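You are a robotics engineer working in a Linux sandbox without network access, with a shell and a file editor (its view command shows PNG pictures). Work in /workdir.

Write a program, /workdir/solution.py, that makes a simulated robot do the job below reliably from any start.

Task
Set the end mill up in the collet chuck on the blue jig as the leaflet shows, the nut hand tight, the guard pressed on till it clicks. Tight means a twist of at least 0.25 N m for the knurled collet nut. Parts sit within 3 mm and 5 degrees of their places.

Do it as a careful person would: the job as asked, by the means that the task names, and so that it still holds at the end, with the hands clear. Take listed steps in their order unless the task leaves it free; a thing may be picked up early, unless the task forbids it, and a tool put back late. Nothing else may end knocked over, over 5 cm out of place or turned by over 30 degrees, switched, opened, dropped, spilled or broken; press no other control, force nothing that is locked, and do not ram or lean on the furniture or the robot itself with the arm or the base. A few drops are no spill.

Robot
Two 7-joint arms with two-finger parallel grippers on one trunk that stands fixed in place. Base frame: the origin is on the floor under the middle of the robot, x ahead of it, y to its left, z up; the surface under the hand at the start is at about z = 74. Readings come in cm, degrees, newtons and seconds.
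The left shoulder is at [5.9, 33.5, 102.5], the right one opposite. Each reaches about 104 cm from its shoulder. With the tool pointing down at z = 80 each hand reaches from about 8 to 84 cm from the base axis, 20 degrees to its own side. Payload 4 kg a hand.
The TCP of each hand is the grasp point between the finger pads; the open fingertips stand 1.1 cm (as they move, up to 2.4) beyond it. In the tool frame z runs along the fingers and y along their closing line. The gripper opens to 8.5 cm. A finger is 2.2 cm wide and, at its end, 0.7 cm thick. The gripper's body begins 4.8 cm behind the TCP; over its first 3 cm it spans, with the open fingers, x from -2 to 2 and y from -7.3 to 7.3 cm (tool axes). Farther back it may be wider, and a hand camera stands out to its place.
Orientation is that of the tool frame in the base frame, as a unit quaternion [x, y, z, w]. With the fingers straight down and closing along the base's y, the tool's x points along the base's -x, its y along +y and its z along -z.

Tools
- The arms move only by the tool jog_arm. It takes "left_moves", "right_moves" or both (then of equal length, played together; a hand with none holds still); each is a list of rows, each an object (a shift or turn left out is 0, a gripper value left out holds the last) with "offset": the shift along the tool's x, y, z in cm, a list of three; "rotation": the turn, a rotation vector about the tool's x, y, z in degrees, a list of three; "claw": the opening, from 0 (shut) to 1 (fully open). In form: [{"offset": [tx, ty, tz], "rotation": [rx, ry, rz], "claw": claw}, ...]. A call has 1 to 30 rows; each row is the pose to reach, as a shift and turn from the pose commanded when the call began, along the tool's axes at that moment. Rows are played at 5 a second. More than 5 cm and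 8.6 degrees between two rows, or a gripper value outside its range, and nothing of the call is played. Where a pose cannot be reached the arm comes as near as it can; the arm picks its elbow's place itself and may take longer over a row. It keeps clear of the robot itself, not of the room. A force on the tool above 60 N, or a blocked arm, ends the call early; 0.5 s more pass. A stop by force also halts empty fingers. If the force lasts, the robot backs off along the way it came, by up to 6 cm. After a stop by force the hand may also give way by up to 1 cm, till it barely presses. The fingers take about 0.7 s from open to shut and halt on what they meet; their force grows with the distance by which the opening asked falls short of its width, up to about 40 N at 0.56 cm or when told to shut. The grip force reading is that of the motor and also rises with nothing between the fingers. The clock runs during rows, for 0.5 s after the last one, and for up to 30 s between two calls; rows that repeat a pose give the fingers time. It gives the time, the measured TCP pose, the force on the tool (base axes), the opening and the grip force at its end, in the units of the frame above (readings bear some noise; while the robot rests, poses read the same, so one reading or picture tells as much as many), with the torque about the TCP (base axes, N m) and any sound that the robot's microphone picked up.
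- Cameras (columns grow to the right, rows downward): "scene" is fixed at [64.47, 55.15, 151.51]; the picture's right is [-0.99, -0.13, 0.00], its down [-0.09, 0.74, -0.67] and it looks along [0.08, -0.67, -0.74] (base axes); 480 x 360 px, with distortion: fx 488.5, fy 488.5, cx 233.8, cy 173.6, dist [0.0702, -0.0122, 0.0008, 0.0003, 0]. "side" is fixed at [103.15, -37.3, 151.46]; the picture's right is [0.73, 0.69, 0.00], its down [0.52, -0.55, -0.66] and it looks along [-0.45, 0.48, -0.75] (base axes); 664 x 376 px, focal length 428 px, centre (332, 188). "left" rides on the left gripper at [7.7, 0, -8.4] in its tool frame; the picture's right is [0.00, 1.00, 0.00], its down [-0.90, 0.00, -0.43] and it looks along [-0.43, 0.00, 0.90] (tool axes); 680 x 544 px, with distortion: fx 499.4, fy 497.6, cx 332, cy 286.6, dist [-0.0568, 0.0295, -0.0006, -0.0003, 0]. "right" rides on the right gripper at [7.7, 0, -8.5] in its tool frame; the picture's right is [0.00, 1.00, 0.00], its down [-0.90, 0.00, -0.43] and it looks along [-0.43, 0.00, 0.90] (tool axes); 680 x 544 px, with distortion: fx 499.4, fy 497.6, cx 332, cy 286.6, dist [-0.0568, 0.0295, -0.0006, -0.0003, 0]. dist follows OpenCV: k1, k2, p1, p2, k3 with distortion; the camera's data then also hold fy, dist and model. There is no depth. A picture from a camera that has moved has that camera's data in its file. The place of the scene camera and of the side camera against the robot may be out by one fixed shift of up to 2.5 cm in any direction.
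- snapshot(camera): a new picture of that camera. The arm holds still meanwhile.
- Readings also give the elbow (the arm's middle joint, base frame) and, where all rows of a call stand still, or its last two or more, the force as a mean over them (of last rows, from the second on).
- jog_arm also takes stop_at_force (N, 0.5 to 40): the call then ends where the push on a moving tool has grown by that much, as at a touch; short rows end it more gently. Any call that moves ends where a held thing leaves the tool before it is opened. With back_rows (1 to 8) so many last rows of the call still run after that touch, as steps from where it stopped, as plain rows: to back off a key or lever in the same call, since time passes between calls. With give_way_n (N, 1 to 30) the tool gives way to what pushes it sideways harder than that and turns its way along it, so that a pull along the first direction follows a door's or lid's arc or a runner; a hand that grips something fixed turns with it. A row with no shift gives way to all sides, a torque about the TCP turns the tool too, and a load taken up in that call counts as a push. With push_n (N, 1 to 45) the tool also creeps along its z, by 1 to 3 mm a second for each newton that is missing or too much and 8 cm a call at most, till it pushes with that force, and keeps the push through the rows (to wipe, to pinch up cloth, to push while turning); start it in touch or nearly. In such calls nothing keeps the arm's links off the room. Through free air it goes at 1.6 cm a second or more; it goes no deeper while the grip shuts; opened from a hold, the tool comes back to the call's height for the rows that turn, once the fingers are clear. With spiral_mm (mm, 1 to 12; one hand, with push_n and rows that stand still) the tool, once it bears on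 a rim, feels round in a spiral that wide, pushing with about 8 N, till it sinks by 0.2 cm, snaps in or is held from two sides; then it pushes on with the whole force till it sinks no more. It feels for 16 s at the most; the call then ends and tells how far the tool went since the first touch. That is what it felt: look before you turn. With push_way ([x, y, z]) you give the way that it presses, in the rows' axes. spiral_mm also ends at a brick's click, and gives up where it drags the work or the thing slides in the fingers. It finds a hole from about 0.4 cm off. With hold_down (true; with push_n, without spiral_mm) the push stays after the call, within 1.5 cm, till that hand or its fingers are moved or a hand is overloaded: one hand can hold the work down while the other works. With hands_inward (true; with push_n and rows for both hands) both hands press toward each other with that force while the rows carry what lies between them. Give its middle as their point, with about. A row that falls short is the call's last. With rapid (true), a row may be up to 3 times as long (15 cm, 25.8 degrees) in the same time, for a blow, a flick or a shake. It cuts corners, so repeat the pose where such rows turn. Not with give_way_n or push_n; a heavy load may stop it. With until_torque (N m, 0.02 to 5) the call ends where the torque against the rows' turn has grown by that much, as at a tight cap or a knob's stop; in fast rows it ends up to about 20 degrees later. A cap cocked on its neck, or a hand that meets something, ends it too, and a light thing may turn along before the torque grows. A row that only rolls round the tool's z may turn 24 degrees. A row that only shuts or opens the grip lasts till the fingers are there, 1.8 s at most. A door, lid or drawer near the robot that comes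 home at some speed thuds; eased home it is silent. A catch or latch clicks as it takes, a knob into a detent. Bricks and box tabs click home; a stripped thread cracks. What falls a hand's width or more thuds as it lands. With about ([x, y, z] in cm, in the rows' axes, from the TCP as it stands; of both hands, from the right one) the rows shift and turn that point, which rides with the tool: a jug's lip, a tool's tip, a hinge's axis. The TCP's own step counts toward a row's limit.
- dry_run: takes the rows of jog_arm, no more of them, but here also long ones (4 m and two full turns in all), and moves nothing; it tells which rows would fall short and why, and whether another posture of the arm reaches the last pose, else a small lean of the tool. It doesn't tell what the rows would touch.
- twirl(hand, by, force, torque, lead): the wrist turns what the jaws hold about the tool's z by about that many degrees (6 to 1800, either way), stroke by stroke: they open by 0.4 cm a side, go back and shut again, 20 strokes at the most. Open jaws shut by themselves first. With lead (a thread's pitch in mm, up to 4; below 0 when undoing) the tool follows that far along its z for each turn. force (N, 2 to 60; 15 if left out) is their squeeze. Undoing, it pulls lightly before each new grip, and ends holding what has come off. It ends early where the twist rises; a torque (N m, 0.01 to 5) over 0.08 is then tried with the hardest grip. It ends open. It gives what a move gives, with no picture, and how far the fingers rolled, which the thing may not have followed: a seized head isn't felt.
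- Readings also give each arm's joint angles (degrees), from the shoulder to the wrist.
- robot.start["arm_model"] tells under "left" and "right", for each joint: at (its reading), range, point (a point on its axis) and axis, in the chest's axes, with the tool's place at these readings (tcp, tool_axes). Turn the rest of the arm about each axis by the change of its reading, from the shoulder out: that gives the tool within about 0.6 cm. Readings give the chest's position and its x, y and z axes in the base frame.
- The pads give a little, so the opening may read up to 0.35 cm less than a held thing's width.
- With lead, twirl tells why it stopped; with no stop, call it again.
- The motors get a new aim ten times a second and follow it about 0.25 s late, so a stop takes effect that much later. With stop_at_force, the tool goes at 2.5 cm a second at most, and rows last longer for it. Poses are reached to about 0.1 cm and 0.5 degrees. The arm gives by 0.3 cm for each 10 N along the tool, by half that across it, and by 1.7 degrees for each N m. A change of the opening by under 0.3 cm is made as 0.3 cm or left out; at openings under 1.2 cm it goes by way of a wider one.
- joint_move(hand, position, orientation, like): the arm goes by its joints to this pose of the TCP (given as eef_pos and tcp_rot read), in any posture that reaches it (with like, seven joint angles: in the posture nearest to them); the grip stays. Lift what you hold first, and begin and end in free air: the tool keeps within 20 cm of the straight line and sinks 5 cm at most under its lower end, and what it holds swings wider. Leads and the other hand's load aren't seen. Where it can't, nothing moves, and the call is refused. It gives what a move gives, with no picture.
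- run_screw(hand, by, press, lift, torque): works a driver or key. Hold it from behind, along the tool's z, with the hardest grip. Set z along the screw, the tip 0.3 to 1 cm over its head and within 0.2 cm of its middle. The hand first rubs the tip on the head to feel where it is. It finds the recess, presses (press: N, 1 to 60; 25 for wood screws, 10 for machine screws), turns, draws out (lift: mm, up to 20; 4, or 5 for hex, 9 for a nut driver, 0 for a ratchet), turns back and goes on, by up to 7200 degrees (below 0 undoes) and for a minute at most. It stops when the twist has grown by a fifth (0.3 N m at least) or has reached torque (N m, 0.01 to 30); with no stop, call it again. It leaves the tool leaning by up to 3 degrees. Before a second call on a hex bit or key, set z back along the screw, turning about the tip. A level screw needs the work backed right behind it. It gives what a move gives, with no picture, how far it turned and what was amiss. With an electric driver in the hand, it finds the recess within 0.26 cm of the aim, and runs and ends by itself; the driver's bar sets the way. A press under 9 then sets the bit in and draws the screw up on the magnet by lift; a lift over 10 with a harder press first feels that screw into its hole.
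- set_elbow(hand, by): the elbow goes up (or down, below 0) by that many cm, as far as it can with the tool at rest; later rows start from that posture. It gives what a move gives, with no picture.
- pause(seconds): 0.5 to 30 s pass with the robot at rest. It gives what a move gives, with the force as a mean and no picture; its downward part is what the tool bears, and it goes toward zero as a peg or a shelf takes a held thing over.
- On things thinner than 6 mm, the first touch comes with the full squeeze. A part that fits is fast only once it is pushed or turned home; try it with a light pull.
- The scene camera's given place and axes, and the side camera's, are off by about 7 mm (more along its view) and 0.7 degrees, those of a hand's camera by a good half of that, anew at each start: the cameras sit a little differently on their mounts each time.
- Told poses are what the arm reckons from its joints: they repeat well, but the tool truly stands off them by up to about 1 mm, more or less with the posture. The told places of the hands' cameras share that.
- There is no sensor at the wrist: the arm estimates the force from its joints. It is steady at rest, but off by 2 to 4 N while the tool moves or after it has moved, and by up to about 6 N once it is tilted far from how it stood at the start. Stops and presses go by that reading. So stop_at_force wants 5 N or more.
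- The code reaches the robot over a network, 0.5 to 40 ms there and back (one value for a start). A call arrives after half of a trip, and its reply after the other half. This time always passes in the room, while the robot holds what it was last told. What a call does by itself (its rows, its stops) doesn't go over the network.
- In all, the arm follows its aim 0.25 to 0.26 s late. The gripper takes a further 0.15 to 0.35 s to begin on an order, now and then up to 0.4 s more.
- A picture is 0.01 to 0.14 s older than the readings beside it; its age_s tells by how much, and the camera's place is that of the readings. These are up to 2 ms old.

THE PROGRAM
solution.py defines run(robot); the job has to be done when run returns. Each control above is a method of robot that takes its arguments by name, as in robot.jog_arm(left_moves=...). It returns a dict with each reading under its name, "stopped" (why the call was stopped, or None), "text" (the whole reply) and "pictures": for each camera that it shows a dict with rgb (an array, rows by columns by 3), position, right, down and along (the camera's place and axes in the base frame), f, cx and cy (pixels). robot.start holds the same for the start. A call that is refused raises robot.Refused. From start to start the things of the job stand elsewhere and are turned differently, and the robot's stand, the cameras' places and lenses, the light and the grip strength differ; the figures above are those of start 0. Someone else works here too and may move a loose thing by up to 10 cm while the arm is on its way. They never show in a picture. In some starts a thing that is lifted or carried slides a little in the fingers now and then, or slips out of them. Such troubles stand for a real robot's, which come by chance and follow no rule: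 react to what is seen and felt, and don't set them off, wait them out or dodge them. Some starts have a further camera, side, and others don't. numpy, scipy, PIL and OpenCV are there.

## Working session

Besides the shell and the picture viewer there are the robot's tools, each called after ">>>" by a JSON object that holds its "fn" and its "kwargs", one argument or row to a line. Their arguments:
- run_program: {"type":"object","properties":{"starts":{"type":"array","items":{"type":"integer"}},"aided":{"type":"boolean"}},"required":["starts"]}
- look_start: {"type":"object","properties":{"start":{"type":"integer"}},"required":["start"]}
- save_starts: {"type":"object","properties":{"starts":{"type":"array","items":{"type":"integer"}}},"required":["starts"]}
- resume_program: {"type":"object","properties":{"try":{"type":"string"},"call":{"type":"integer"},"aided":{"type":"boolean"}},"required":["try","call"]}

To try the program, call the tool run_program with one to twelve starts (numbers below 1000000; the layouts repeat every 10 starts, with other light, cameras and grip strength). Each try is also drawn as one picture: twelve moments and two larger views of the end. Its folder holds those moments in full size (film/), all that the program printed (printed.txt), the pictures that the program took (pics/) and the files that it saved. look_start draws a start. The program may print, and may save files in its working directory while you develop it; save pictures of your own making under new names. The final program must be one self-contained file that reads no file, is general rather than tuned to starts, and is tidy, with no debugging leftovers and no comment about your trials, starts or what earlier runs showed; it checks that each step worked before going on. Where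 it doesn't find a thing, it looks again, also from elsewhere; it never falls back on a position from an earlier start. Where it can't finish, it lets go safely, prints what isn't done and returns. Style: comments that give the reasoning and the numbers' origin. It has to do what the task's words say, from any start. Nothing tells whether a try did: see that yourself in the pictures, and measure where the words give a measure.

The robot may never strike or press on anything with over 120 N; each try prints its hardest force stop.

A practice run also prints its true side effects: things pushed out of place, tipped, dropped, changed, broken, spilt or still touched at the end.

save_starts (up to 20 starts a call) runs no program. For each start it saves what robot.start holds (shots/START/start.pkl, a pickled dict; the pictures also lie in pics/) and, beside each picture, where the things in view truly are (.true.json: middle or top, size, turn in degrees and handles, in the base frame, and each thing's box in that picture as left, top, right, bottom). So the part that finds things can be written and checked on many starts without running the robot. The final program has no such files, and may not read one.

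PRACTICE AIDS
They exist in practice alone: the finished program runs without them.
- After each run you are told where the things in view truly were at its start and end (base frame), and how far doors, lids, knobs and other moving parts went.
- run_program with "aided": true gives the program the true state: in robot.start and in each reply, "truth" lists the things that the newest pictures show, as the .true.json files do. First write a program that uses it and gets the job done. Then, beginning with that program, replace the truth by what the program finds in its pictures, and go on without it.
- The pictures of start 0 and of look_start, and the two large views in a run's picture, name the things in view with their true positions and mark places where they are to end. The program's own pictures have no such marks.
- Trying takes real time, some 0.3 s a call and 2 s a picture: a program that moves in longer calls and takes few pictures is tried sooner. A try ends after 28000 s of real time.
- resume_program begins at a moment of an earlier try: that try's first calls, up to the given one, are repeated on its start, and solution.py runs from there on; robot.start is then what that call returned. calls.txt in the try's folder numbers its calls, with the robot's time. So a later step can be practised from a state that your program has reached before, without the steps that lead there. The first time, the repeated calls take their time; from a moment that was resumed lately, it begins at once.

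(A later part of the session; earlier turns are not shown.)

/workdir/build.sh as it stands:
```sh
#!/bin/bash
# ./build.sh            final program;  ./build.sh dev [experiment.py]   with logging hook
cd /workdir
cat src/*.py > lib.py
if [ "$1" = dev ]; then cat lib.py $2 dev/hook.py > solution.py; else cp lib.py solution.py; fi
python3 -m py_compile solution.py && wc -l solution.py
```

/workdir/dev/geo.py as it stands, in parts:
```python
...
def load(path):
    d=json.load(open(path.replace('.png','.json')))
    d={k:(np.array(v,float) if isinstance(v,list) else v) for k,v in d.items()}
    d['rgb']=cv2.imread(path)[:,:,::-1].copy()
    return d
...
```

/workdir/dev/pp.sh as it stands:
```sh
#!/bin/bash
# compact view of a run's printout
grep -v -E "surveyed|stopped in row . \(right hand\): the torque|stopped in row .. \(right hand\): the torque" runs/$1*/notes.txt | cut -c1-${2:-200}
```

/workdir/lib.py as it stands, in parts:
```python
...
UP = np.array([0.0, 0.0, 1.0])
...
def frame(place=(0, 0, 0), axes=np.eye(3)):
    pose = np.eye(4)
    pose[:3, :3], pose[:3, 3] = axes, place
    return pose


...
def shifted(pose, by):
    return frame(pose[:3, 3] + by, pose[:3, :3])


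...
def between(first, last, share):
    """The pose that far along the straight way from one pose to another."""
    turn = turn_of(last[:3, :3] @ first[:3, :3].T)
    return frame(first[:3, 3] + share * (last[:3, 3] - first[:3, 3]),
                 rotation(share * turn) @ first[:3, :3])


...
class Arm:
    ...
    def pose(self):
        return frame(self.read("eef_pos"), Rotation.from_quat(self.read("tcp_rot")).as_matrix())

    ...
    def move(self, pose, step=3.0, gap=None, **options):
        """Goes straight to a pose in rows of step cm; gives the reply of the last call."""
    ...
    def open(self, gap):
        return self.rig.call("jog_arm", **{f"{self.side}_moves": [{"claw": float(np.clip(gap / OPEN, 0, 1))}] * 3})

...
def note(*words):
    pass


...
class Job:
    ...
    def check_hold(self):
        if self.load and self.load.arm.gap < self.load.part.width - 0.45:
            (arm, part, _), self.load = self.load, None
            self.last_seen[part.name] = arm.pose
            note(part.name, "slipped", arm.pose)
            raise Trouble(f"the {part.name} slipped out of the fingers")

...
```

```bash
cd /workdir
cat > dev/x_drop2.py <<'E'
_go = Job.go
DROPPED=set(globals().get('SPARE',()))
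def _dropgo(self, arm, pose, load=None, make_room=True):
    if load is not None and self.load and self.load.part.name not in DROPPED:
        part=self.load.part; DROPPED.add(part.name)
        rng=np.random.default_rng(int(abs(TAP.log[0][2]['left_eef_pos'][0]*1000+TAP.log[0][2]['right_eef_pos'][1]*100))+len(DROPPED))
        lift=rng.uniform(max(part.length*.9+1,5),21); share=rng.uniform(0,.55)*(lift>12) or rng.uniform(0,.15)
        up=shifted(arm.pose,UP*lift); arm.move(up); self.check_hold()
        arm.move(between(up,frame(np.r_[pose[:2,3],up[2,3]],pose[:3,:3]),share)); self.check_hold()
        arm.open(part.width+1.5); arm.open(0); note(part.name,'DROPPED',lift,share)
        self.check_hold()
    return _go(self, arm, pose, load, make_room)
Job.go=_dropgo
E
./build.sh dev dev/x_drop2.py
```

```text
1655 solution.py
```

>>> {"fn": "run_program", "kwargs": {
  "starts": [21,22,23],
  "aided": true
}}

```text
start 21: the program ran to its end; ended at 1583 s after 384 calls; force stops 0; side effects: none; picture: runs/028_start21/film.png
truly, at the start (base frame, cm): taper holder middle [73.4, 25.1, 81.8], turned -70.0 degrees; collet middle [69.5, -16.3, 77.3], turned -78.0 degrees; long end mill middle [70.7, -22.2, 78.8], turned -78.0 degrees; knurled collet nut middle [57.8, -5.0, 75.3], turned -102.0 degrees; tip guard middle [71.9, -28.1, 77.2], turned -78.0 degrees
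truly, at the end (base frame, cm): taper holder middle [86.6, 33.6, 75.9], turned -108.0 degrees; collet middle [69.5, -16.3, 77.3], turned -78.0 degrees; long end mill middle [70.7, -22.2, 78.8], turned -78.0 degrees; knurled collet nut middle [57.8, -5.0, 75.3], turned -102.0 degrees; tip guard middle [71.9, -28.1, 77.2], turned -78.0 degrees; holder stand middle [73.2, 25.1, 78.4], turned -105.0 degrees; collet block middle [70.7, -22.2, 75.3], turned -78.0 degrees; leaflet middle [96.2, 15.2, 87.3], turned -96.0 degrees
[48] To put the holder in place: the holder slipped out of the fingers.
[95] To put the holder in place: the holder hangs askew in the fingers.
[138] To put the holder in place: the holder hangs askew in the fingers.
[179] To put the holder in place: the holder hangs askew in the fingers.
[220] To put the holder in place: the holder hangs askew in the fingers.
[261] To put the holder in place: the holder hangs askew in the fingers.
[285] To put the holder in place: there is no room to take the holder.
[301] To put the holder in place: there is no room to take the holder.
[317] To put the holder in place: there is no room to take the holder.
[333] To put the holder in place: there is no room to take the holder.
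[349] To put the holder in place: there is no room to take the holder.
[365] To put the holder in place: there is no room to take the holder.
[384] Not done: put the holder in place, put the collet in place, put the mill in place, put the nut in place, tighten the nut, put the guard in place, press the guard on.

start 22: the program ran to its end; ended at 1654 s after 572 calls; force stops 0; side effects: chuck holder was dropped, not set down; chuck mill was dropped, not set down; picture: runs/028_start22/film.png
truly, at the start (base frame, cm): taper holder middle [61.9, 11.6, 81.8], turned -78.0 degrees; collet middle [73.5, -10.9, 77.3], turned -96.0 degrees; long end mill middle [72.9, -16.9, 78.8], turned -96.0 degrees; knurled collet nut middle [65.1, -18.5, 75.3], turned -63.0 degrees; tip guard middle [72.4, -22.9, 77.2], turned -96.0 degrees; holder stand middle [61.9, 11.6, 78.4], turned -113.0 degrees; collet block middle [72.9, -16.9, 75.3], turned -96.0 degrees
truly, at the end (base frame, cm): taper holder middle [73.0, 2.0, 81.8], turned -91.0 degrees; collet middle [73.0, 2.0, 87.1], turned -91.0 degrees; long end mill middle [73.0, 2.0, 89.6], turned -3.0 degrees; knurled collet nut middle [73.0, 2.0, 88.1], turned -51.0 degrees; tip guard middle [73.0, 2.0, 92.7], turned -81.0 degrees; holder stand middle [61.1, 11.9, 78.4], turned -113.0 degrees; collet block middle [72.7, -16.9, 75.3], turned -95.0 degrees
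[48] To put the holder in place: the holder slipped out of the fingers.
[101] To put the collet in place: the collet slipped out of the fingers.
[156] To put the mill in place: the mill slipped out of the fingers.
[173] To put the mill in place: there is no room to take the mill.
[273] To put the nut in place: the nut is no longer where it was.
[292] To put the nut in place: the nut slipped out of the fingers.
[426] To put the guard in place: the guard slipped out of the fingers.
[512] To put the guard in place: the guard hangs askew in the fingers.
[572] Done.

start 23: the program ran to its end; ended at 1545 s after 404 calls; force stops 0; side effects: chuck mill was dropped, not set down; chuck collet was dropped, not set down; picture: runs/028_start23/film.png
truly, at the start (base frame, cm): taper holder middle [59.3, 8.9, 81.8], turned -52.0 degrees; collet middle [75.5, -14.8, 77.3], turned -99.0 degrees; long end mill middle [74.6, -20.7, 78.8], turned -99.0 degrees; knurled collet nut middle [65.1, -7.9, 75.3], turned -117.0 degrees; tip guard middle [73.6, -26.6, 77.2], turned -99.0 degrees; holder stand middle [59.3, 8.9, 78.4], turned -87.0 degrees
truly, at the end (base frame, cm): taper holder middle [73.0, 2.0, 81.8], turned -89.0 degrees; collet middle [72.9, 2.0, 87.1], turned -119.0 degrees; long end mill middle [85.6, -24.0, 74.5], turned 153.0 degrees; knurled collet nut middle [65.1, -7.9, 75.3], turned -117.0 degrees; tip guard middle [73.6, -26.6, 77.2], turned -99.0 degrees; holder stand middle [59.8, 7.6, 78.4], turned -81.0 degrees; collet block middle [74.5, -20.7, 75.3], turned -99.0 degrees
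[44] To put the holder in place: the holder slipped out of the fingers.
[96] To put the collet in place: the collet slipped out of the fingers.
[155] To put the mill in place: the mill slipped out of the fingers.
[177] To put the mill in place: there is no room to take the mill.
[193] To put the mill in place: there is no room to take the mill.
[209] To put the mill in place: there is no room to take the mill.
[237] To put the mill in place: there is no room to take the mill.
[254] To put the mill in place: there is no room to take the mill.
[270] To put the mill in place: there is no room to take the mill.
[286] To put the mill in place: there is no room to take the mill.
[302] To put the mill in place: there is no room to take the mill.
[318] To put the mill in place: there is no room to take the mill.
[369] To put the mill in place: there is no room to take the mill.
[386] To put the mill in place: there is no room to take the mill.
[404] Not done: put the mill in place, put the nut in place, tighten the nut, put the guard in place, press the guard on.
```

```bash
cd /workdir; dev/pp.sh 028_start21 200 | grep -v -E 'stroke|candidate' | head -70
```

```text
[34 62s] calibrated [0.76 0.76 0.81 0.79 0.84 0.82 0.87 0.85] @[72.97  1.99 73.93] yaw -0.1 axis [-0. -0.] [-0.4   0.38 -0.73 -0.33 -0.27 -0.61] [-0.15  0.   -0.15  0.92  0.13  0.07]
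[34 65s] plan 5.10 left 30.00 @[73.43 23.97 87.86] yaw 30.0 axis [ 0.37  0.21 -0.91] then @[72.68  2.49 87.94] yaw -60.1 axis [ 0.21 -0.37 -0.91]
[37 73s] stand measured 0.85 @[73.33 25.22 73.96] yaw 74.6 axis [-0. -0.]   T [73.4, 25.1, 78.4] -105.0 0 [74.0, 82.8]
[37 74s] holder measured 0.64 @[73.31 25.15 87.97] yaw -69.9 axis [-0.2 -0.4]   T [73.4, 25.1, 81.8] -70.0 0 [75.7, 88.0]
[37 77s] plan 4.13 left -38.88 @[72.87 25.51 87.99] yaw -40.1 axis [ 0.33 -0.26 -0.91] then @[72.68  2.49 87.94] yaw -60.1 axis [ 0.21 -0.37 -0.91]
[41 84s] stand measured 0.86 @[73.38 25.14 73.97] yaw 74.6 axis [-0. -0.]   T [73.4, 25.1, 78.4] -105.0 0 [74.0, 82.8]
[41 85s] holder measured 0.86 @[73.33 25.12 87.99] yaw -70.1 axis [-0.3 -0.4]   T [73.4, 25.1, 81.8] -70.0 0 [75.7, 88.0]
[44 89s] holder gap 3.01   T [73.4, 25.1, 81.8] -70.0 0 [75.7, 88.0]
[48 95s] holder DROPPED 14.31 0.11   T [85.0, 37.6, 76.0] -18.0 76 [72.0, 80.0]
[48 95s] holder slipped @[ 72.92  22.91 102.27] yaw -42.4 axis [ 0.31 -0.27 -0.91]   T [85.0, 37.6, 76.0] -18.0 76 [72.0, 80.0]
** To put the holder in place: the holder slipped out of the fingers.
[76 274s] holder found 0.50 @[83.05 31.92 77.46] yaw -19.7 axis [-0.33 -0.91  0.24] [85.06 37.54 75.97] False   T [85.0, 37.6, 76.0] -18.0 76 [72.0, 80.0]
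[76 275s] plan 47.24 left 40.10 @[82.88 32.49 78.34] yaw -95.8 axis [ 0.4   0.34 -0.85] then @[72.62  2.97 87.68] yaw -70.1 axis [ 0.26 -0.72 -0.64]
[80 290s] holder measured 0.57 @[83.04 31.99 77.47] yaw -19.7 axis [-0.33 -0.91  0.24]   T [85.0, 37.6, 76.0] -18.0 76 [72.0, 80.0]
[80 291s] plan 46.90 left 40.05 @[82.87 32.55 78.36] yaw -95.8 axis [ 0.4   0.33 -0.85] then @[72.62  2.97 87.68] yaw -70.1 axis [ 0.26 -0.72 -0.64]
[83 297s] holder measured 0.59 @[83.06 32.   77.49] yaw -19.8 axis [-0.33 -0.91  0.24]   T [85.0, 37.6, 76.0] -18.0 76 [72.0, 80.0]
[86 302s] holder gap 2.91   T [85.1, 37.6, 76.0] -18.0 76 [72.0, 79.9]
[92 328s] holder held 0.74 @[72.75  2.5  97.99] yaw 12.0 axis [-5.3 13.9] [73.89 -0.48 86.11] expected [72.94  1.99 85.91]   T [73.3, 1.0, 92.0] 5.0 15 [85.3, 98.6]
[95 337s] holder held 0.75 @[72.94  2.05 97.92] yaw 5.6 axis [-0.1  1. ] [72.96  1.84 85.62] expected [72.87  2.   85.59]   T [73.0, 1.9, 91.8] -7.0 1 [85.6, 98.0]
** To put the holder in place: the holder hangs askew in the fingers.
[119 438s] holder found 0.56 @[83.02 32.   77.45] yaw 160.8 axis [-0.34 -0.91  0.24] [85.12 37.59 75.96] False   T [85.1, 37.6, 76.0] -19.0 76 [72.0, 80.0]
[119 439s] plan 46.12 left 39.21 @[82.86 32.57 78.33] yaw -96.7 axis [ 0.4   0.33 -0.85] then @[72.62  2.97 87.68] yaw -70.1 axis [ 0.26 -0.72 -0.64]
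[123 452s] holder measured 0.61 @[83.04 32.07 77.54] yaw 160.3 axis [-0.35 -0.91  0.24]   T [85.1, 37.6, 76.0] -19.0 76 [72.0, 80.0]
[123 453s] plan 45.42 left 38.78 @[82.88 32.65 78.43] yaw -97.1 axis [ 0.41  0.33 -0.85] then @[72.62  2.97 87.68] yaw -70.1 axis [ 0.26 -0.72 -0.64]
[126 460s] holder measured 0.63 @[83.03 32.07 77.56] yaw 160.2 axis [-0.35 -0.91  0.24]   T [85.1, 37.6, 76.0] -19.0 76 [72.0, 80.0]
[129 464s] holder gap 2.91   T [85.2, 37.7, 76.0] -19.0 76 [72.0, 80.0]
[135 487s] holder held 0.37 @[72.73  2.69 97.83] yaw -168.6 axis [-2.4  6.7] [73.24  1.26 85.62] expected [72.95  2.05 85.85]   T [73.5, 0.5, 92.2] 6.0 23 [85.5, 98.9]
[138 493s] holder held 0.69 @[72.9   2.08 98.  ] yaw -171.9 axis [-3.7 14.4] [73.69 -1.   86.12] expected [72.9   2.07 85.6 ]   T [73.3, 0.4, 92.0] -1.0 15 [85.3, 98.7]
** To put the holder in place: the holder hangs askew in the fingers.
[163 592s] holder found 0.54 @[83.02 32.01 77.42] yaw 159.9 axis [-0.35 -0.9   0.24] [85.18 37.58 75.93] False   T [85.2, 37.6, 76.0] -20.0 76 [72.0, 80.0]
[163 593s] plan 45.56 left 38.54 @[82.86 32.59 78.3 ] yaw -97.3 axis [ 0.41  0.32 -0.85] then @[72.62  2.97 87.68] yaw -70.1 axis [ 0.26 -0.72 -0.64]
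[167 605s] holder measured 0.59 @[83.   32.09 77.48] yaw 159.1 axis [-0.36 -0.9   0.24]   T [85.2, 37.6, 76.0] -20.0 76 [72.0, 80.0]
[167 606s] plan 45.51 left 37.73 @[82.85 32.67 78.37] yaw -98.2 axis [ 0.41  0.32 -0.85] then @[72.62  2.97 87.68] yaw -70.1 axis [ 0.26 -0.72 -0.64]
[170 610s] holder measured 0.61 @[82.99 32.11 77.49] yaw 159.4 axis [-0.36 -0.9   0.24]   T [85.2, 37.6, 76.0] -20.0 76 [72.0, 80.0]
[173 613s] holder gap 2.91   T [85.2, 37.6, 76.0] -20.0 76 [72.0, 79.9]
[179 631s] holder held 0.32 @[72.48  2.7  97.69] yaw -163.5 axis [-4.  11.5] [73.35  0.23 85.67] expected [72.72  1.89 85.74]   T [73.5, 0.2, 92.3] 6.0 27 [85.6, 99.1]
[179 639s] holder held 0.59 @[72.45  2.78 97.85] yaw -166.2 axis [-0.15  0.44  0.89] [74.34 -2.61 86.96] expected [72.72  1.89 85.74]   T [73.5, 0.2, 92.3] 6.0 27 [85.6, 99.1]
** To put the holder in place: the holder hangs askew in the fingers.
[204 764s] holder found 0.52 @[83.01 31.98 77.47] yaw 159.1 axis [-0.37 -0.9   0.24] [85.32 37.49 75.98] False   T [85.3, 37.5, 76.0] -21.0 76 [72.0, 80.0]
[204 764s] plan 45.73 left 37.05 @[82.87 32.56 78.36] yaw -98.8 axis [ 0.42  0.31 -0.85] then @[72.62  2.97 87.68] yaw -70.1 axis [ 0.26 -0.72 -0.64]
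[208 786s] holder measured 0.61 @[82.99 32.02 77.48] yaw 158.1 axis [-0.39 -0.89  0.24]   T [85.3, 37.5, 76.0] -21.0 76 [72.0, 80.0]
[208 786s] plan 47.39 left 36.13 @[82.86 32.6  78.37] yaw -99.8 axis [ 0.42  0.31 -0.85] then @[72.62  2.97 87.68] yaw -70.1 axis [ 0.26 -0.72 -0.64]
[211 795s] holder measured 0.63 @[83.03 32.06 77.51] yaw 158.3 axis [-0.39 -0.89  0.24]   T [85.3, 37.5, 76.0] -21.0 76 [72.0, 80.0]
[214 803s] holder gap 2.91   T [85.4, 37.5, 76.0] -21.0 76 [72.0, 80.0]
[220 839s] holder held 0.19 @[72.63  2.62 96.75] yaw -176.0 axis [-3.7 11. ] [73.42  0.25 84.71] expected [72.88  1.94 85.79]   T [73.7, -0.2, 92.5] 7.0 34 [85.9, 99.2]
[220 846s] holder held 0.63 @[72.5   3.04 97.71] yaw -173.5 axis [-0.19  0.53  0.83] [74.82 -3.45 87.52] expected [72.88  1.94 85.79]   T [73.7, -0.2, 92.5] 7.0 34 [85.9, 99.2]
** To put the holder in place: the holder hangs askew in the fingers.
[245 1024s] holder found 0.57 @[82.97 32.02 77.46] yaw 157.3 axis [-0.39 -0.89  0.24] [85.4  37.48 75.97] False   T [85.4, 37.5, 76.0] -22.0 76 [72.0, 80.0]
[245 1025s] plan 49.19 left 35.75 @[82.84 32.61 78.34] yaw -100.1 axis [ 0.42  0.3  -0.85] then @[72.62  2.97 87.68] yaw -70.1 axis [ 0.26 -0.72 -0.64]
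[249 1048s] holder measured 0.59 @[82.96 32.06 77.48] yaw 156.8 axis [-0.4  -0.88  0.24]   T [85.4, 37.5, 76.0] -22.0 76 [72.0, 80.0]
[249 1049s] plan 52.56 left 35.24 @[82.83 32.64 78.37] yaw -100.6 axis [ 0.42  0.3  -0.85] then @[72.62  2.97 87.68] yaw -70.1 axis [ 0.26 -0.72 -0.64]
[252 1059s] holder measured 0.64 @[82.96 32.08 77.5 ] yaw 156.9 axis [-0.4  -0.88  0.24]   T [85.4, 37.5, 76.0] -22.0 76 [72.0, 80.0]
[255 1067s] holder gap 2.91   T [85.4, 37.5, 76.0] -23.0 76 [72.0, 79.9]
[261 1103s] holder held 0.22 @[72.66  2.6  96.7 ] yaw -165.1 axis [-3.7  9.7] [73.45  0.51 84.6 ] expected [72.9   1.94 85.8 ]   T [73.7, -0.1, 92.4] 6.0 33 [85.7, 99.1]
[261 1110s] holder held 0.64 @[72.51  3.01 97.67] yaw -173.7 axis [-0.19  0.52  0.83] [74.82 -3.39 87.42] expected [72.9   1.94 85.8 ]   T [73.7, -0.1, 92.4] 6.0 33 [85.7, 99.1]
** To put the holder in place: the holder hangs askew in the fingers.
   >> 267 ['stopped in row 22 (left hand): the force on the tool changed by as much as was asked']
[285 1269s] holder found 0.53 @[84.66 27.9  77.35] yaw -108.7 axis [-0.31 -0.92  0.24] [86.56 33.56 75.86] False   T [86.6, 33.6, 75.9] -108.0 77 [72.4, 79.4]
** To put the holder in place: there is no room to take the holder.
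[301 1456s] holder found 0.52 @[84.65 27.88 77.36] yaw -108.5 axis [-0.31 -0.92  0.24] [86.55 33.54 75.87] False   T [86.6, 33.6, 75.9] -108.0 77 [72.4, 79.4]
** To put the holder in place: there is no room to take the holder.
[317 1654s] holder found 0.55 @[84.64 27.92 77.3 ] yaw -109.3 axis [-0.31 -0.92  0.24] [86.56 33.57 75.81] False   T [86.6, 33.6, 75.9] -108.0 77 [72.4, 79.4]
** To put the holder in place: there is no room to take the holder.
[333 1855s] holder found 0.51 @[84.64 27.85 77.29] yaw -109.7 axis [-0.31 -0.92  0.24] [86.55 33.5  75.8 ] False   T [86.6, 33.6, 75.9] -108.0 77 [72.4, 79.4]
** To put the holder in place: there is no room to take the holder.
[349 2048s] holder found 0.54 @[84.67 27.86 77.3 ] yaw -109.0 axis [-0.31 -0.92  0.24] [86.58 33.51 75.82] False   T [86.6, 33.6, 75.9] -108.0 77 [72.4, 79.4]
** To put the holder in place: there is no room to take the holder.
[365 2212s] holder found 0.51 @[84.66 27.86 77.35] yaw -108.0 axis [-0.31 -0.92  0.24] [86.56 33.51 75.86] False   T [86.6, 33.6, 75.9] -108.0 77 [72.4, 79.4]
** To put the holder in place: there is no room to take the holder.
[381 2367s] holder found 0.54 @[84.66 27.87 77.31] yaw -108.2 axis [-0.31 -0.92  0.24] [86.57 33.52 75.82] False   T [86.6, 33.6, 75.9] -108.0 77 [72.4, 79.4]
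```

```bash
cd /workdir && dev/pp.sh 028_start22 200 | grep -v -E 'stroke|candidate|measured' | cut -c1-200; dev/pp.sh 028_start23 200 | grep -v -E 'stroke|candidate|measured' | head -60
```

```text
[34 58s] calibrated [0.86 0.85 0.86 0.85 0.85 0.83 0.88 0.85] @[72.98  2.02 73.91] yaw 179.9 axis [ 0. -0.] [-0.01 -0.18  0.13  0.23 -0.08  0.01] [ 0.19 -0.11 -0.88  0.36 -0.22  0.29]
[34 65s] plan 5.46 left 30.00 @[61.05 11.36 88.11] yaw 30.0 axis [ 0.37  0.21 -0.91] then @[72.69  2.51 87.92] yaw -60.1 axis [ 0.21 -0.37 -0.91]
[37 78s] plan 4.62 left -47.51 @[61.43 12.04 87.99] yaw -48.0 axis [ 0.29 -0.31 -0.91] then @[72.69  2.51 87.92] yaw -60.1 axis [ 0.21 -0.37 -0.91]
[44 92s] holder gap 2.99   T [61.8, 11.6, 81.8] -78.0 0 [75.7, 88.0]
[48 97s] holder DROPPED 14.01 0.06   T [61.2, 11.8, 81.8] -76.0 0 [75.7, 88.0]
[48 97s] holder slipped @[ 62.16  11.44 101.97] yaw -48.8 axis [ 0.28 -0.32 -0.9 ]   T [61.2, 11.8, 81.8] -76.0 0 [75.7, 88.0]
** To put the holder in place: the holder slipped out of the fingers.
[61 178s] holder found 0.75 @[61.2  11.87 87.99] yaw -76.1 axis [-0.1 -0.1] [61.21 11.88 81.84] True   T [61.2, 11.8, 81.8] -76.0 0 [75.7, 88.0]
[61 183s] plan 4.62 left -45.83 @[60.81 12.28 88.  ] yaw -46.1 axis [ 0.29 -0.3  -0.91] then @[72.69  2.51 87.92] yaw -60.1 axis [ 0.21 -0.37 -0.91]
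[63 205s] plan 4.62 left -45.80 @[60.86 12.27 87.98] yaw -46.0 axis [ 0.3  -0.3  -0.91] then @[72.69  2.51 87.92] yaw -60.1 axis [ 0.21 -0.37 -0.91]
[69 218s] holder gap 2.99   T [61.2, 11.8, 81.8] -76.0 0 [75.7, 88.0]
[74 228s] holder held 0.74 @[72.94  1.98 97.96] yaw -91.7 axis [-0.6  1. ] [73.06  1.76 85.66] expected [72.96  1.97 85.52]   T [73.0, 1.9, 91.7] -91.0 1 [85.6, 97.9]
[77 240s] holder lowered @[73.    2.03 88.1 ] yaw -90.3 axis [-0.1  0.1] to go [0.02 0.01 0.29] [-4.   0.4  0.5]   T [73.0, 2.0, 81.9] -89.0 0 [75.7, 88.0]
[84 256s] holder inspected 0.66 @[72.97  2.   88.05] yaw -88.9 axis [-0.3  0.1] [-0.   -0.02  0.14]   T [73.0, 2.0, 81.8] -89.0 0 [75.7, 88.0]
[84 260s] plan 11.04 right 80.00 @[ 72.89 -11.14  80.25] yaw 80.0 axis [ 0.07  0.42 -0.91] then @[72.67  1.47 90.09] yaw 59.9 axis [ 0.21  0.37 -0.91]
[90 284s] plan 11.05 right 80.01 @[ 73.34 -11.55  80.25] yaw 80.0 axis [ 0.07  0.42 -0.91] then @[72.67  1.47 90.09] yaw 59.9 axis [ 0.21  0.37 -0.91]
[97 299s] collet gap 2.00   T [73.4, -10.9, 77.3] -95.0 0 [75.4, 79.2]
[101 304s] collet DROPPED 8.00 0.11   T [73.4, -9.4, 78.5] -86.0 0 [76.6, 80.4]
[101 304s] collet slipped @[ 73.29 -10.1   88.25] yaw 78.2 axis [ 0.09  0.41 -0.91]   T [73.4, -9.4, 78.5] -86.0 0 [76.6, 80.4]
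** To put the collet in place: the collet slipped out of the fingers.
[117 384s] collet found 0.79 @[73.36 -9.4  80.41] yaw 0.0 axis [0. 0.] [73.36 -9.4  78.51] False   T [73.4, -9.4, 78.5] -86.0 0 [76.6, 80.4]
[117 389s] plan 8.85 right 60.00 @[73.05 -9.92 81.58] yaw 60.0 axis [ 0.21  0.37 -0.91] then @[72.67  1.47 90.09] yaw 59.9 axis [ 0.21  0.37 -0.91]
[121 412s] plan 8.87 right 63.46 @[73.05 -9.99 81.57] yaw 63.5 axis [ 0.19  0.38 -0.91] then @[72.67  1.47 90.09] yaw 59.9 axis [ 0.21  0.37 -0.91]
[128 425s] collet gap 2.00   T [73.4, -9.4, 78.5] -85.0 0 [76.6, 80.4]
[132 433s] collet held 0.67 @[73.05  2.06 93.89] yaw -10.1 axis [-1.6 -2.6] [73.15  2.23 90.1 ] expected [73.02  1.99 89.99]   T [73.1, 2.1, 92.0] -89.0 0 [90.1, 93.9]
[135 440s] collet lowered @[72.96  1.99 89.64] yaw -10.2 axis [-0.4 -0. ] to go [-0.02 -0.01  0.03] [ 5.2  0.5 -0.6]   T [72.9, 2.0, 87.7] -89.0 2 [85.7, 89.6]
[142 453s] collet inspected 0.66 @[72.95  1.88 89.  ] yaw 179.9 axis [ 0.2 -0.2] [-0.02 -0.11  0.09]   T [73.0, 1.9, 87.1] -89.0 0 [85.2, 89.0]
[142 456s] plan 6.09 right 50.00 @[ 72.41 -17.3   82.2 ] yaw 50.0 axis [ 0.27  0.32 -0.91] then @[72.56  1.41 93.01] yaw 49.9 axis [ 0.27  0.32 -0.91]
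[146 469s] plan 6.09 right 49.99 @[ 72.36 -17.39  82.22] yaw 50.0 axis [ 0.27  0.32 -0.91] then @[72.56  1.41 93.01] yaw 49.9 axis [ 0.27  0.32 -0.91]
[152 479s] mill gap 0.99   T [72.8, -16.9, 78.9] -95.0 0 [74.4, 83.3]
   >> 155 ['heard: thud']
[156 486s] mill DROPPED 20.91 0.44   T [77.8, -9.4, 76.3] -107.0 114 [73.9, 78.6]
[156 486s] mill slipped @[ 72.55  -9.14 103.1 ] yaw 49.8 axis [ 0.27  0.33 -0.9 ]   T [77.8, -9.4, 76.3] -107.0 114 [73.9, 78.6]
** To put the mill in place: the mill slipped out of the fingers.
[173 550s] mill found 0.61 @[88.45 -8.49 74.29] yaw -89.3 axis [ 0.35 -0.94 -0.  ] [86.91 -4.32 74.29] False   T [77.8, -9.4, 76.3] -107.0 114 [73.9, 78.6]
** To put the mill in place: there is no room to take the mill.
[200 667s] mill found 0.53 @[ 81.62 -10.45  74.46] yaw -13.5 axis [ 0.89 -0.21 -0.41] [77.67 -9.52 76.3 ] False   T [77.8, -9.4, 76.3] -107.0 114 [73.9, 78.6]
[200 669s] plan 19.79 right -13.34 @[77.18 -9.4  77.66] yaw -13.3 axis [ 0.34 -0.08 -0.94] then @[ 55.   -13.03  75.53] yaw 90.0 axis [ 0.    0.71 -0.71]
[205 690s] plan 17.97 right -12.33 @[77.17 -9.35 77.65] yaw -12.3 axis [ 0.34 -0.08 -0.94] then @[ 55.   -13.03  75.53] yaw 90.0 axis [ 0.    0.71 -0.71]
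[211 705s] mill gap 0.99   T [77.8, -9.5, 76.3] -106.0 114 [73.9, 78.6]
[235 821s] mill found 0.64 @[54.61 -7.69 74.53] yaw 91.7 axis [-0.03  1.    0.  ] [ 54.74 -12.14  74.53] False   T [54.7, -12.1, 74.5] 2.0 90 [73.9, 75.1]
[235 823s] plan 13.26 right 91.69 @[ 54.69 -10.34  76.67] yaw 91.7 axis [-0.  0. -1.] then @[72.58 -0.23 91.36] yaw -47.3 axis [0.17 0.98 0.  ]
[239 849s] plan 13.23 right 89.86 @[ 54.52 -10.35  76.67] yaw 89.9 axis [ 0.  0. -1.] then @[72.58 -0.23 91.36] yaw -47.3 axis [0.17 0.98 0.  ]
[248 873s] mill gap 0.96   T [54.6, -12.1, 74.5] 0.0 90 [73.9, 75.1]
[254 909s] mill held 0.75 @[72.92  2.   99.84] yaw 80.1 axis [-0.1 -0.5] [72.93  2.07 90.94] expected [72.91  1.88 91.01]   T [73.0, 1.9, 95.5] -1.0 0 [91.0, 99.9]
[257 926s] mill lowered @[72.92  1.87 94.05] yaw 79.9 axis [-0.  -0.4] to go [-0.03 -0.01  0.14] [ 1.9 -0.4  0.4]   T [73.0, 1.8, 89.7] -2.0 0 [85.2, 94.1]
[264 955s] mill inspected 0.51 @[72.99  1.83 94.11] yaw 179.9 axis [-0.5 -0.1] [ 0.04 -0.05  0.1 ]   T [73.0, 1.9, 89.6] -2.0 0 [85.2, 94.1]
[264 959s] plan 9.12 right -2.79 @[ 64.45 -18.49  76.9 ] yaw -2.8 axis [ 0.42 -0.02 -0.91] then @[72.72  1.55 90.04] yaw 59.9 axis [ 0.21  0.37 -0.91]
[267 973s] plan 9.14 right -0.01 @[ 64.5  -18.49  77.08] yaw -0.0 axis [ 0.42 -0.   -0.91] then @[72.72  1.55 90.04] yaw 59.9 axis [ 0.21  0.37 -0.91]
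** To put the nut in place: the nut is no longer where it was.
[277 1000s] plan 8.58 right 5.60 @[ 60.08 -21.89  76.92] yaw 5.6 axis [ 0.42  0.04 -0.91] then @[72.72  1.55 90.04] yaw 59.9 axis [ 0.21  0.37 -0.91]
[279 1012s] plan 8.59 right 4.39 @[ 60.09 -21.92  77.08] yaw 4.4 axis [ 0.42  0.03 -0.91] then @[72.72  1.55 90.04] yaw 59.9 axis [ 0.21  0.37 -0.91]
[288 1037s] nut gap 4.12   T [60.7, -22.0, 75.3] -65.0 0 [74.0, 76.6]
[292 1047s] nut DROPPED 7.87 0.05   T [60.2, -17.2, 75.3] -76.0 0 [74.0, 76.6]
[292 1047s] nut slipped @[ 60.75 -20.81  84.79] yaw 7.2 axis [ 0.42  0.05 -0.9 ]   T [60.2, -17.2, 75.3] -76.0 0 [74.0, 76.6]
** To put the nut in place: the nut slipped out of the fingers.
[309 1118s] nut found 0.87 @[ 60.11 -17.24  76.59] yaw -8.4 axis [ 0. -0.] [ 60.11 -17.24  75.29] False   T [60.2, -17.2, 75.3] -76.0 0 [74.0, 76.6]
[309 1121s] plan 8.61 right 11.59 @[ 59.6  -17.34  76.87] yaw 11.6 axis [ 0.41  0.08 -0.91] then @[72.72  1.55 90.04] yaw 59.9 axis [ 0.21  0.37 -0.91]
[313 1144s] plan 8.62 right 8.78 @[ 59.6  -17.29  76.99] yaw 8.8 axis [ 0.42  0.06 -0.91] then @[72.72  1.55 90.04] yaw 59.9 axis [ 0.21  0.37 -0.91]
[322 1166s] nut gap 4.15   T [60.2, -17.3, 75.3] -76.0 0 [74.0, 76.6]
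[326 1181s] nut held 0.84 @[73.09  1.84 98.71] yaw 40.0 axis [0.1 0.3] [73.09  1.83 96.11] expected [73.07  1.82 96.06]   T [73.0, 1.9, 97.4] -25.0 1 [96.0, 98.7]
[329 1204s] nut lowered @[72.99  1.91 89.92] yaw 39.8 axis [-0.3 -0.1] to go [ 0.02 -0.09  0.26] [ 0.7 -3.1  0.5]   T [73.0, 2.0, 88.5] -23.0 0 [87.2, 89.8]
[336 1227s] nut inspected 0.75 @[72.85  1.96 89.86] yaw 179.9 axis [-0.4 -0.5] [-0.12 -0.04  0.1 ]   T [73.0, 2.0, 88.5] -23.0 0 [87.2, 89.8]
[412 1634s] nut inspected 0.75 @[72.89  1.99 89.39] yaw 179.9 axis [-0.3 -0.8] [-0.08 -0.01  0.08]   T [73.0, 2.0, 88.1] -51.0 0 [86.8, 89.4]
[412 1636s] plan 8.53 right 50.00 @[ 71.86 -23.29  79.73] yaw 50.0 axis [ 0.27  0.32 -0.91] then @[72.6   1.37 95.29] yaw 49.9 axis [ 0.27  0.32 -0.91]
[416 1657s] plan 8.53 right 50.04 @[ 71.81 -23.36  79.76] yaw 50.0 axis [ 0.27  0.32 -0.91] then @[72.6   1.37 95.29] yaw 49.9 axis [ 0.27  0.32 -0.91]
[422 1675s] guard gap 1.80   T [72.3, -22.8, 77.2] -94.0 0 [75.4, 79.0]
   >> 425 ['heard: thud']
[426 1684s] guard DROPPED 11.61 0.12   T [72.5, -19.8, 78.4] -85.0 0 [76.6, 80.2]
[426 1684s] guard slipped @[ 72.02 -20.36  91.28] yaw 50.1 axis [ 0.28  0.32 -0.91]   T [72.5, -19.8, 78.4] -85.0 0 [76.6, 80.2]
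** To put the guard in place: the guard slipped out of the fingers.
[495 2099s] guard found 0.39 @[ 72.35 -19.57  80.19] yaw 2.0 axis [-0.08  0.45  0.89] [ 72.49 -20.38  78.59] False   T [72.5, -19.8, 78.4] -85.0 0 [76.6, 80.2]
[495 2101s] plan 7.36 right -18.48 @[ 72.28 -19.74  81.21] yaw 90.8 axis [ 0.08 -0.03 -1.  ] then @[72.6   1.37 95.29] yaw 49.9 axis [ 0.27  0.32 -0.91]
[500 2128s] plan 7.31 right -16.18 @[ 72.33 -19.89  81.2 ] yaw 93.1 axis [ 0.08 -0.02 -1.  ] then @[72.6   1.37 95.29] yaw 49.9 axis [ 0.27  0.32 -0.91]
[507 2147s] guard gap 1.80   T [72.6, -19.8, 78.5] -84.0 6 [76.6, 80.4]
[512 2155s] guard held 0.39 @[ 73.09   1.89 100.41] yaw -38.8 axis [-10.2 -12.1] [73.73  2.65 96.95] expected [72.99  1.79 95.99]   T [73.4, 2.4, 98.0] -127.0 27 [96.0, 100.1]
[512 2158s] guard held 0.75 @[72.87  1.63 99.65] yaw -38.9 axis [-0.3  -0.35  0.89] [73.95  2.89 96.45] expected [72.99  1.79 95.99]   T [73.4, 2.4, 98.0] -127.0 27 [96.0, 100.1]
** To put the guard in place: the guard hangs askew in the fingers.
[533 2271s] guard found 0.82 @[ 72.69 -19.8   80.24] yaw 6.8 axis [-0.  0.] [ 72.69 -19.8   78.44] False   T [72.7, -19.8, 78.4] -84.0 0 [76.6, 80.2]
[533 2273s] plan 6.45 right 46.83 @[ 72.28 -20.24  81.07] yaw 46.8 axis [ 0.29  0.31 -0.91] then @[72.6   1.37 95.29] yaw 49.9 axis [ 0.27  0.32 -0.91]
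[537 2303s] plan 6.47 right 46.83 @[ 72.22 -20.24  81.06] yaw 46.8 axis [ 0.29  0.31 -0.91] then @[72.6   1.37 95.29] yaw 49.9 axis [ 0.27  0.32 -0.91]
[543 2319s] guard gap 1.77   T [72.7, -19.7, 78.4] -84.0 0 [76.6, 80.2]
[547 2331s] guard held 0.81 @[73.16  1.82 99.85] yaw 9.7 axis [-0.4 -1.6] [73.19  1.92 96.26] expected [73.1   1.78 96.1 ]   T [73.1, 2.0, 98.1] -82.0 1 [96.3, 99.9]
[550 2347s] guard lowered @[72.97  1.85 94.64] yaw 9.7 axis [-0.1 -0.3] to go [-0.02  0.02  0.28] [2.2 0.2 3.5]   T [73.0, 2.0, 92.8] -82.0 1 [91.0, 94.6]
[557 2362s] guard inspected 0.75 @[72.89  1.98 94.66] yaw 179.9 axis [-1.8 -1.8] [-0.11  0.15  0.2 ]   T [73.0, 2.0, 92.8] -82.0 0 [91.0, 94.6]
   >> 563 ['heard: snap']
[563 2381s] guard pressed [ 0.12  0.05 -0.19] [-3.4 -2.3 15.2]   T [73.1, 2.0, 92.7] -82.0 1 [90.9, 94.5]
[570 2393s] guard inspected 0.80 @[73.02  2.   94.53] yaw 179.9 axis [-0.1 -0.4] [0.03 0.17 0.07]   T [73.0, 2.0, 92.7] -81.0 0 [90.9, 94.5]
** Done.
[34 63s] calibrated [0.8  0.78 0.84 0.8  0.83 0.81 0.87 0.84] @[73.    2.07 73.92] yaw 180.0 axis [ 0. -0.] [ 0.02  0.14  0.1  -0.08 -0.14  0.01] [-0.28  0.16 -0.44  0.02  0.05  0.  ]
[34 67s] plan 5.41 left 30.00 @[59.02  8.53 88.07] yaw 30.0 axis [ 0.37  0.21 -0.91] then @[72.72  2.57 87.93] yaw -60.0 axis [ 0.21 -0.37 -0.91]
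[36 81s] plan 4.67 left -20.69 @[58.79  9.17 88.  ] yaw -20.8 axis [ 0.4  -0.15 -0.91] then @[72.72  2.57 87.93] yaw -60.0 axis [ 0.21 -0.37 -0.91]
[43 94s] holder gap 3.00   T [59.3, 8.9, 81.8] -52.0 0 [75.7, 88.0]
   >> 44 ['stopped in row 4 (left hand): the held thing left the tool']
[44 95s] holder slipped @[58.83  9.2  99.01] yaw -20.6 axis [ 0.4  -0.15 -0.9 ]   T [59.2, 8.9, 81.8] -62.0 0 [75.7, 88.0]
** To put the holder in place: the holder slipped out of the fingers.
[57 170s] holder found 0.71 @[59.18  8.98 88.01] yaw -62.2 axis [-0.2 -0.1] [59.2   8.99 81.86] True   T [59.2, 8.9, 81.8] -62.0 0 [75.7, 88.0]
[57 177s] plan 4.62 left -31.91 @[58.7   9.29 88.02] yaw -32.3 axis [ 0.36 -0.22 -0.91] then @[72.72  2.57 87.93] yaw -60.0 axis [ 0.21 -0.37 -0.91]
[59 198s] plan 4.64 left -31.03 @[58.7   9.31 87.95] yaw -31.2 axis [ 0.37 -0.22 -0.9 ] then @[72.72  2.57 87.93] yaw -60.0 axis [ 0.21 -0.37 -0.91]
[65 213s] holder gap 3.00   T [59.2, 8.9, 81.8] -62.0 0 [75.7, 88.0]
[70 222s] holder held 0.68 @[73.01  2.22 97.99] yaw -93.3 axis [-1.7  1.1] [73.39  1.99 85.7 ] expected [73.12  2.26 85.68]   T [73.2, 2.0, 91.9] -93.0 1 [85.7, 98.1]
[73 234s] holder lowered @[73.    2.12 88.05] yaw -90.1 axis [-0.4  0.2] to go [-0.    0.05  0.23] [-0.9  0.4 -2.6]   T [73.0, 2.0, 81.9] -90.0 0 [75.7, 88.0]
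[80 249s] holder inspected 0.66 @[73.03  2.08 88.02] yaw 90.7 axis [-0.2  0. ] [0.03 0.01 0.11]   T [73.0, 2.0, 81.8] -90.0 0 [75.7, 88.0]
[80 250s] plan 10.53 right 70.00 @[ 75.51 -15.41  80.17] yaw 70.0 axis [ 0.14  0.4  -0.91] then @[72.73  1.56 90.09] yaw 60.0 axis [ 0.21  0.37 -0.91]
[86 272s] plan 10.59 right 69.99 @[ 75.3  -15.28  80.24] yaw 70.0 axis [ 0.14  0.4  -0.91] then @[72.73  1.56 90.09] yaw 60.0 axis [ 0.21  0.37 -0.91]
[92 284s] collet gap 1.97   T [75.5, -14.8, 77.3] -99.0 0 [75.4, 79.2]
   >> 95 ['heard: thud']
[96 290s] collet DROPPED 18.33 0.19   T [75.5, -9.5, 75.0] -12.0 90 [73.8, 76.2]
[96 290s] collet slipped @[ 74.89 -12.14  98.59] yaw 68.0 axis [ 0.16  0.39 -0.91]   T [75.5, -9.5, 75.0] -12.0 90 [73.8, 76.2]
** To put the collet in place: the collet slipped out of the fingers.
[112 364s] collet found 0.53 @[75.99 -7.53 74.93] yaw 77.7 axis [0.21 0.98 0.  ] [75.59 -9.39 74.93] False   T [75.5, -9.5, 75.0] -12.0 90 [73.8, 76.2]
[112 369s] plan 21.96 right 57.23 @[75.43 -9.05 77.13] yaw 82.3 axis [ 0.24  0.38 -0.89] then @[ 55.3  -16.16  77.2 ] yaw -0.0 axis [ 0.42 -0.   -0.91]
[116 387s] plan 32.41 right 37.26 @[76.04 -8.18 77.07] yaw 78.6 axis [ 0.21  0.16 -0.96] then @[71.47  0.6  88.37] yaw -140.0 axis [0.75 0.63 0.21]
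[125 400s] collet gap 1.99   T [75.6, -9.5, 75.0] -13.0 90 [73.7, 76.2]
[131 418s] collet held 0.73 @[73.12  2.05 93.81] yaw 50.1 axis [-1.8 -1.6] [73.24  2.15 90.01] expected [73.17  2.11 89.96]   T [73.1, 2.0, 91.9] -117.0 1 [89.9, 93.8]
[134 425s] collet lowered @[73.02  2.1  89.61] yaw 49.8 axis [ 0.1 -0.1] to go [-0.02  0.02 -0.01] [0.3 1.3 2.6]   T [72.9, 2.0, 87.7] -117.0 1 [85.8, 89.7]
[141 437s] collet inspected 0.71 @[72.95  2.1  89.  ] yaw 180.0 axis [ 1.3 -0.3] [-0.08  0.01  0.09]   T [72.9, 2.0, 87.1] -119.0 0 [85.2, 89.0]
[141 439s] plan 5.86 right 50.00 @[ 74.21 -21.07  82.29] yaw 50.0 axis [ 0.27  0.32 -0.91] then @[72.55  1.63 93.01] yaw 50.0 axis [ 0.27  0.32 -0.91]
[145 451s] plan 5.86 right 49.85 @[ 74.19 -21.11  82.37] yaw 50.0 axis [ 0.27  0.32 -0.91] then @[72.55  1.63 93.01] yaw 50.0 axis [ 0.27  0.32 -0.91]
[151 463s] mill gap 1.01   T [74.5, -20.7, 78.9] -99.0 0 [74.4, 83.3]
   >> 154 ['heard: thud']
[155 468s] mill DROPPED 18.13 0.05   T [85.6, -24.0, 74.5] 153.0 90 [73.9, 75.1]
[155 468s] mill slipped @[ 74.13 -19.99 100.35] yaw 50.0 axis [ 0.28  0.32 -0.91]   T [85.6, -24.0, 74.5] 153.0 90 [73.9, 75.1]
** To put the mill in place: the mill slipped out of the fingers.
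[177 555s] mill found 0.55 @[ 89.95 -11.43  74.39] yaw 81.1 axis [0.15 0.99 0.  ] [ 89.29 -15.83  74.39] False   T [85.6, -24.0, 74.5] 153.0 90 [73.9, 75.1]
** To put the mill in place: there is no room to take the mill.
[193 632s] mill found 0.57 @[ 87.63 -19.95  74.46] yaw -115.0 axis [ 0.46  0.89 -0.  ] [ 85.6  -23.91  74.46] False   T [85.6, -24.0, 74.5] 153.0 90 [73.9, 75.1]
** To put the mill in place: there is no room to take the mill.
[209 737s] mill found 0.56 @[ 87.63 -20.01  74.47] yaw 62.7 axis [0.46 0.89 0.  ] [ 85.58 -23.95  74.47] False   T [85.6, -24.0, 74.5] 153.0 90 [73.9, 75.1]
** To put the mill in place: there is no room to take the mill.
   >> 233 ['right hand out of reach, approached as far as the arm can: row 6 (row 6: joint 7 at its end (1 is at the shoulder); short by 0.4 cm and 3.0 degrees)']
   >> 234 ['right hand out of reach, approached as far as the arm can: row 1 (row 1: joint 7 at its end (1 is at the shoulder); short by 1.0 cm and 5.0 degrees)']
   >> 236 ['right hand out of reach, approached as far as the arm can: row 1 (row 1: joint 7 at its end (1 is at the shoulder); short by 0.9 cm and 6.0 degrees)']
   >> 237 ['right hand out of reach, approached as far as the arm can: row 1 (row 1: joint 7 at its end (1 is at the shoulder); short by 1.0 cm and 6.0 degrees)']
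[237 945s] mill found 0.44 @[ 95.63 -29.74  74.48] yaw 174.1 axis [ 1.   -0.08  0.  ] [ 91.2  -29.38  74.48] False   T [85.6, -24.0, 74.5] 153.0 90 [73.9, 75.1]
** To put the mill in place: there is no room to take the mill.
   >> 238 ['right hand out of reach, approached as far as the arm can: row 1 (row 1: joint 7 at its end (1 is at the shoulder); short by 0.7 cm and 0.0 degrees)']
   >> 251 ['right hand out of reach, approached as far as the arm can: row 6 (row 6: joint 7 at its end (1 is at the shoulder); short by 0.4 cm and 2.0 degrees)']
   >> 252 ['right hand out of reach, approached as far as the arm can: row 1 (row 1: joint 7 at its end (1 is at the shoulder); short by 1.0 cm and 5.0 degrees)']
   >> 253 ['right hand out of reach, approached as far as the arm can: row 1 (row 1: joint 7 at its end (1 is at the shoulder); short by 1.0 cm and 5.0 degrees)']
   >> 254 ['right hand out of reach, approached as far as the arm can: row 1 (row 1: joint 7 at its end (1 is at the shoulder); short by 1.1 cm and 5.0 degrees)']
[254 1080s] mill found 0.44 @[ 95.55 -30.52  74.5 ] yaw 170.0 axis [ 0.99 -0.17  0.  ] [ 91.16 -29.76  74.5 ] False   T [85.6, -24.0, 74.5] 153.0 90 [73.9, 75.1]
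** To put the mill in place: there is no room to take the mill.
   >> 255 ['right hand out of reach, approached as far as the arm can: row 1 (row 1: joint 7 at its end (1 is at the shoulder); short by 2.3 cm and 0.0 degrees)']
[270 1203s] mill found 0.58 @[ 87.58 -19.93  74.59] yaw -115.1 axis [ 0.43  0.9  -0.  ] [ 85.64 -23.94  74.59] False   T [85.6, -24.0, 74.5] 153.0 90 [73.9, 75.1]
** To put the mill in place: there is no room to take the mill.
[286 1337s] mill found 0.57 @[ 87.69 -19.97  74.5 ] yaw 62.2 axis [0.46 0.89 0.  ] [ 85.63 -23.92  74.5 ] False   T [85.6, -24.0, 74.5] 153.0 90 [73.9, 75.1]
** To put the mill in place: there is no room to take the mill.
[302 1479s] mill found 0.66 @[ 87.67 -19.93  74.35] yaw -8.1 axis [0.46 0.89 0.  ] [ 85.63 -23.88  74.35] False   T [85.6, -24.0, 74.5] 153.0 90 [73.9, 75.1]
```

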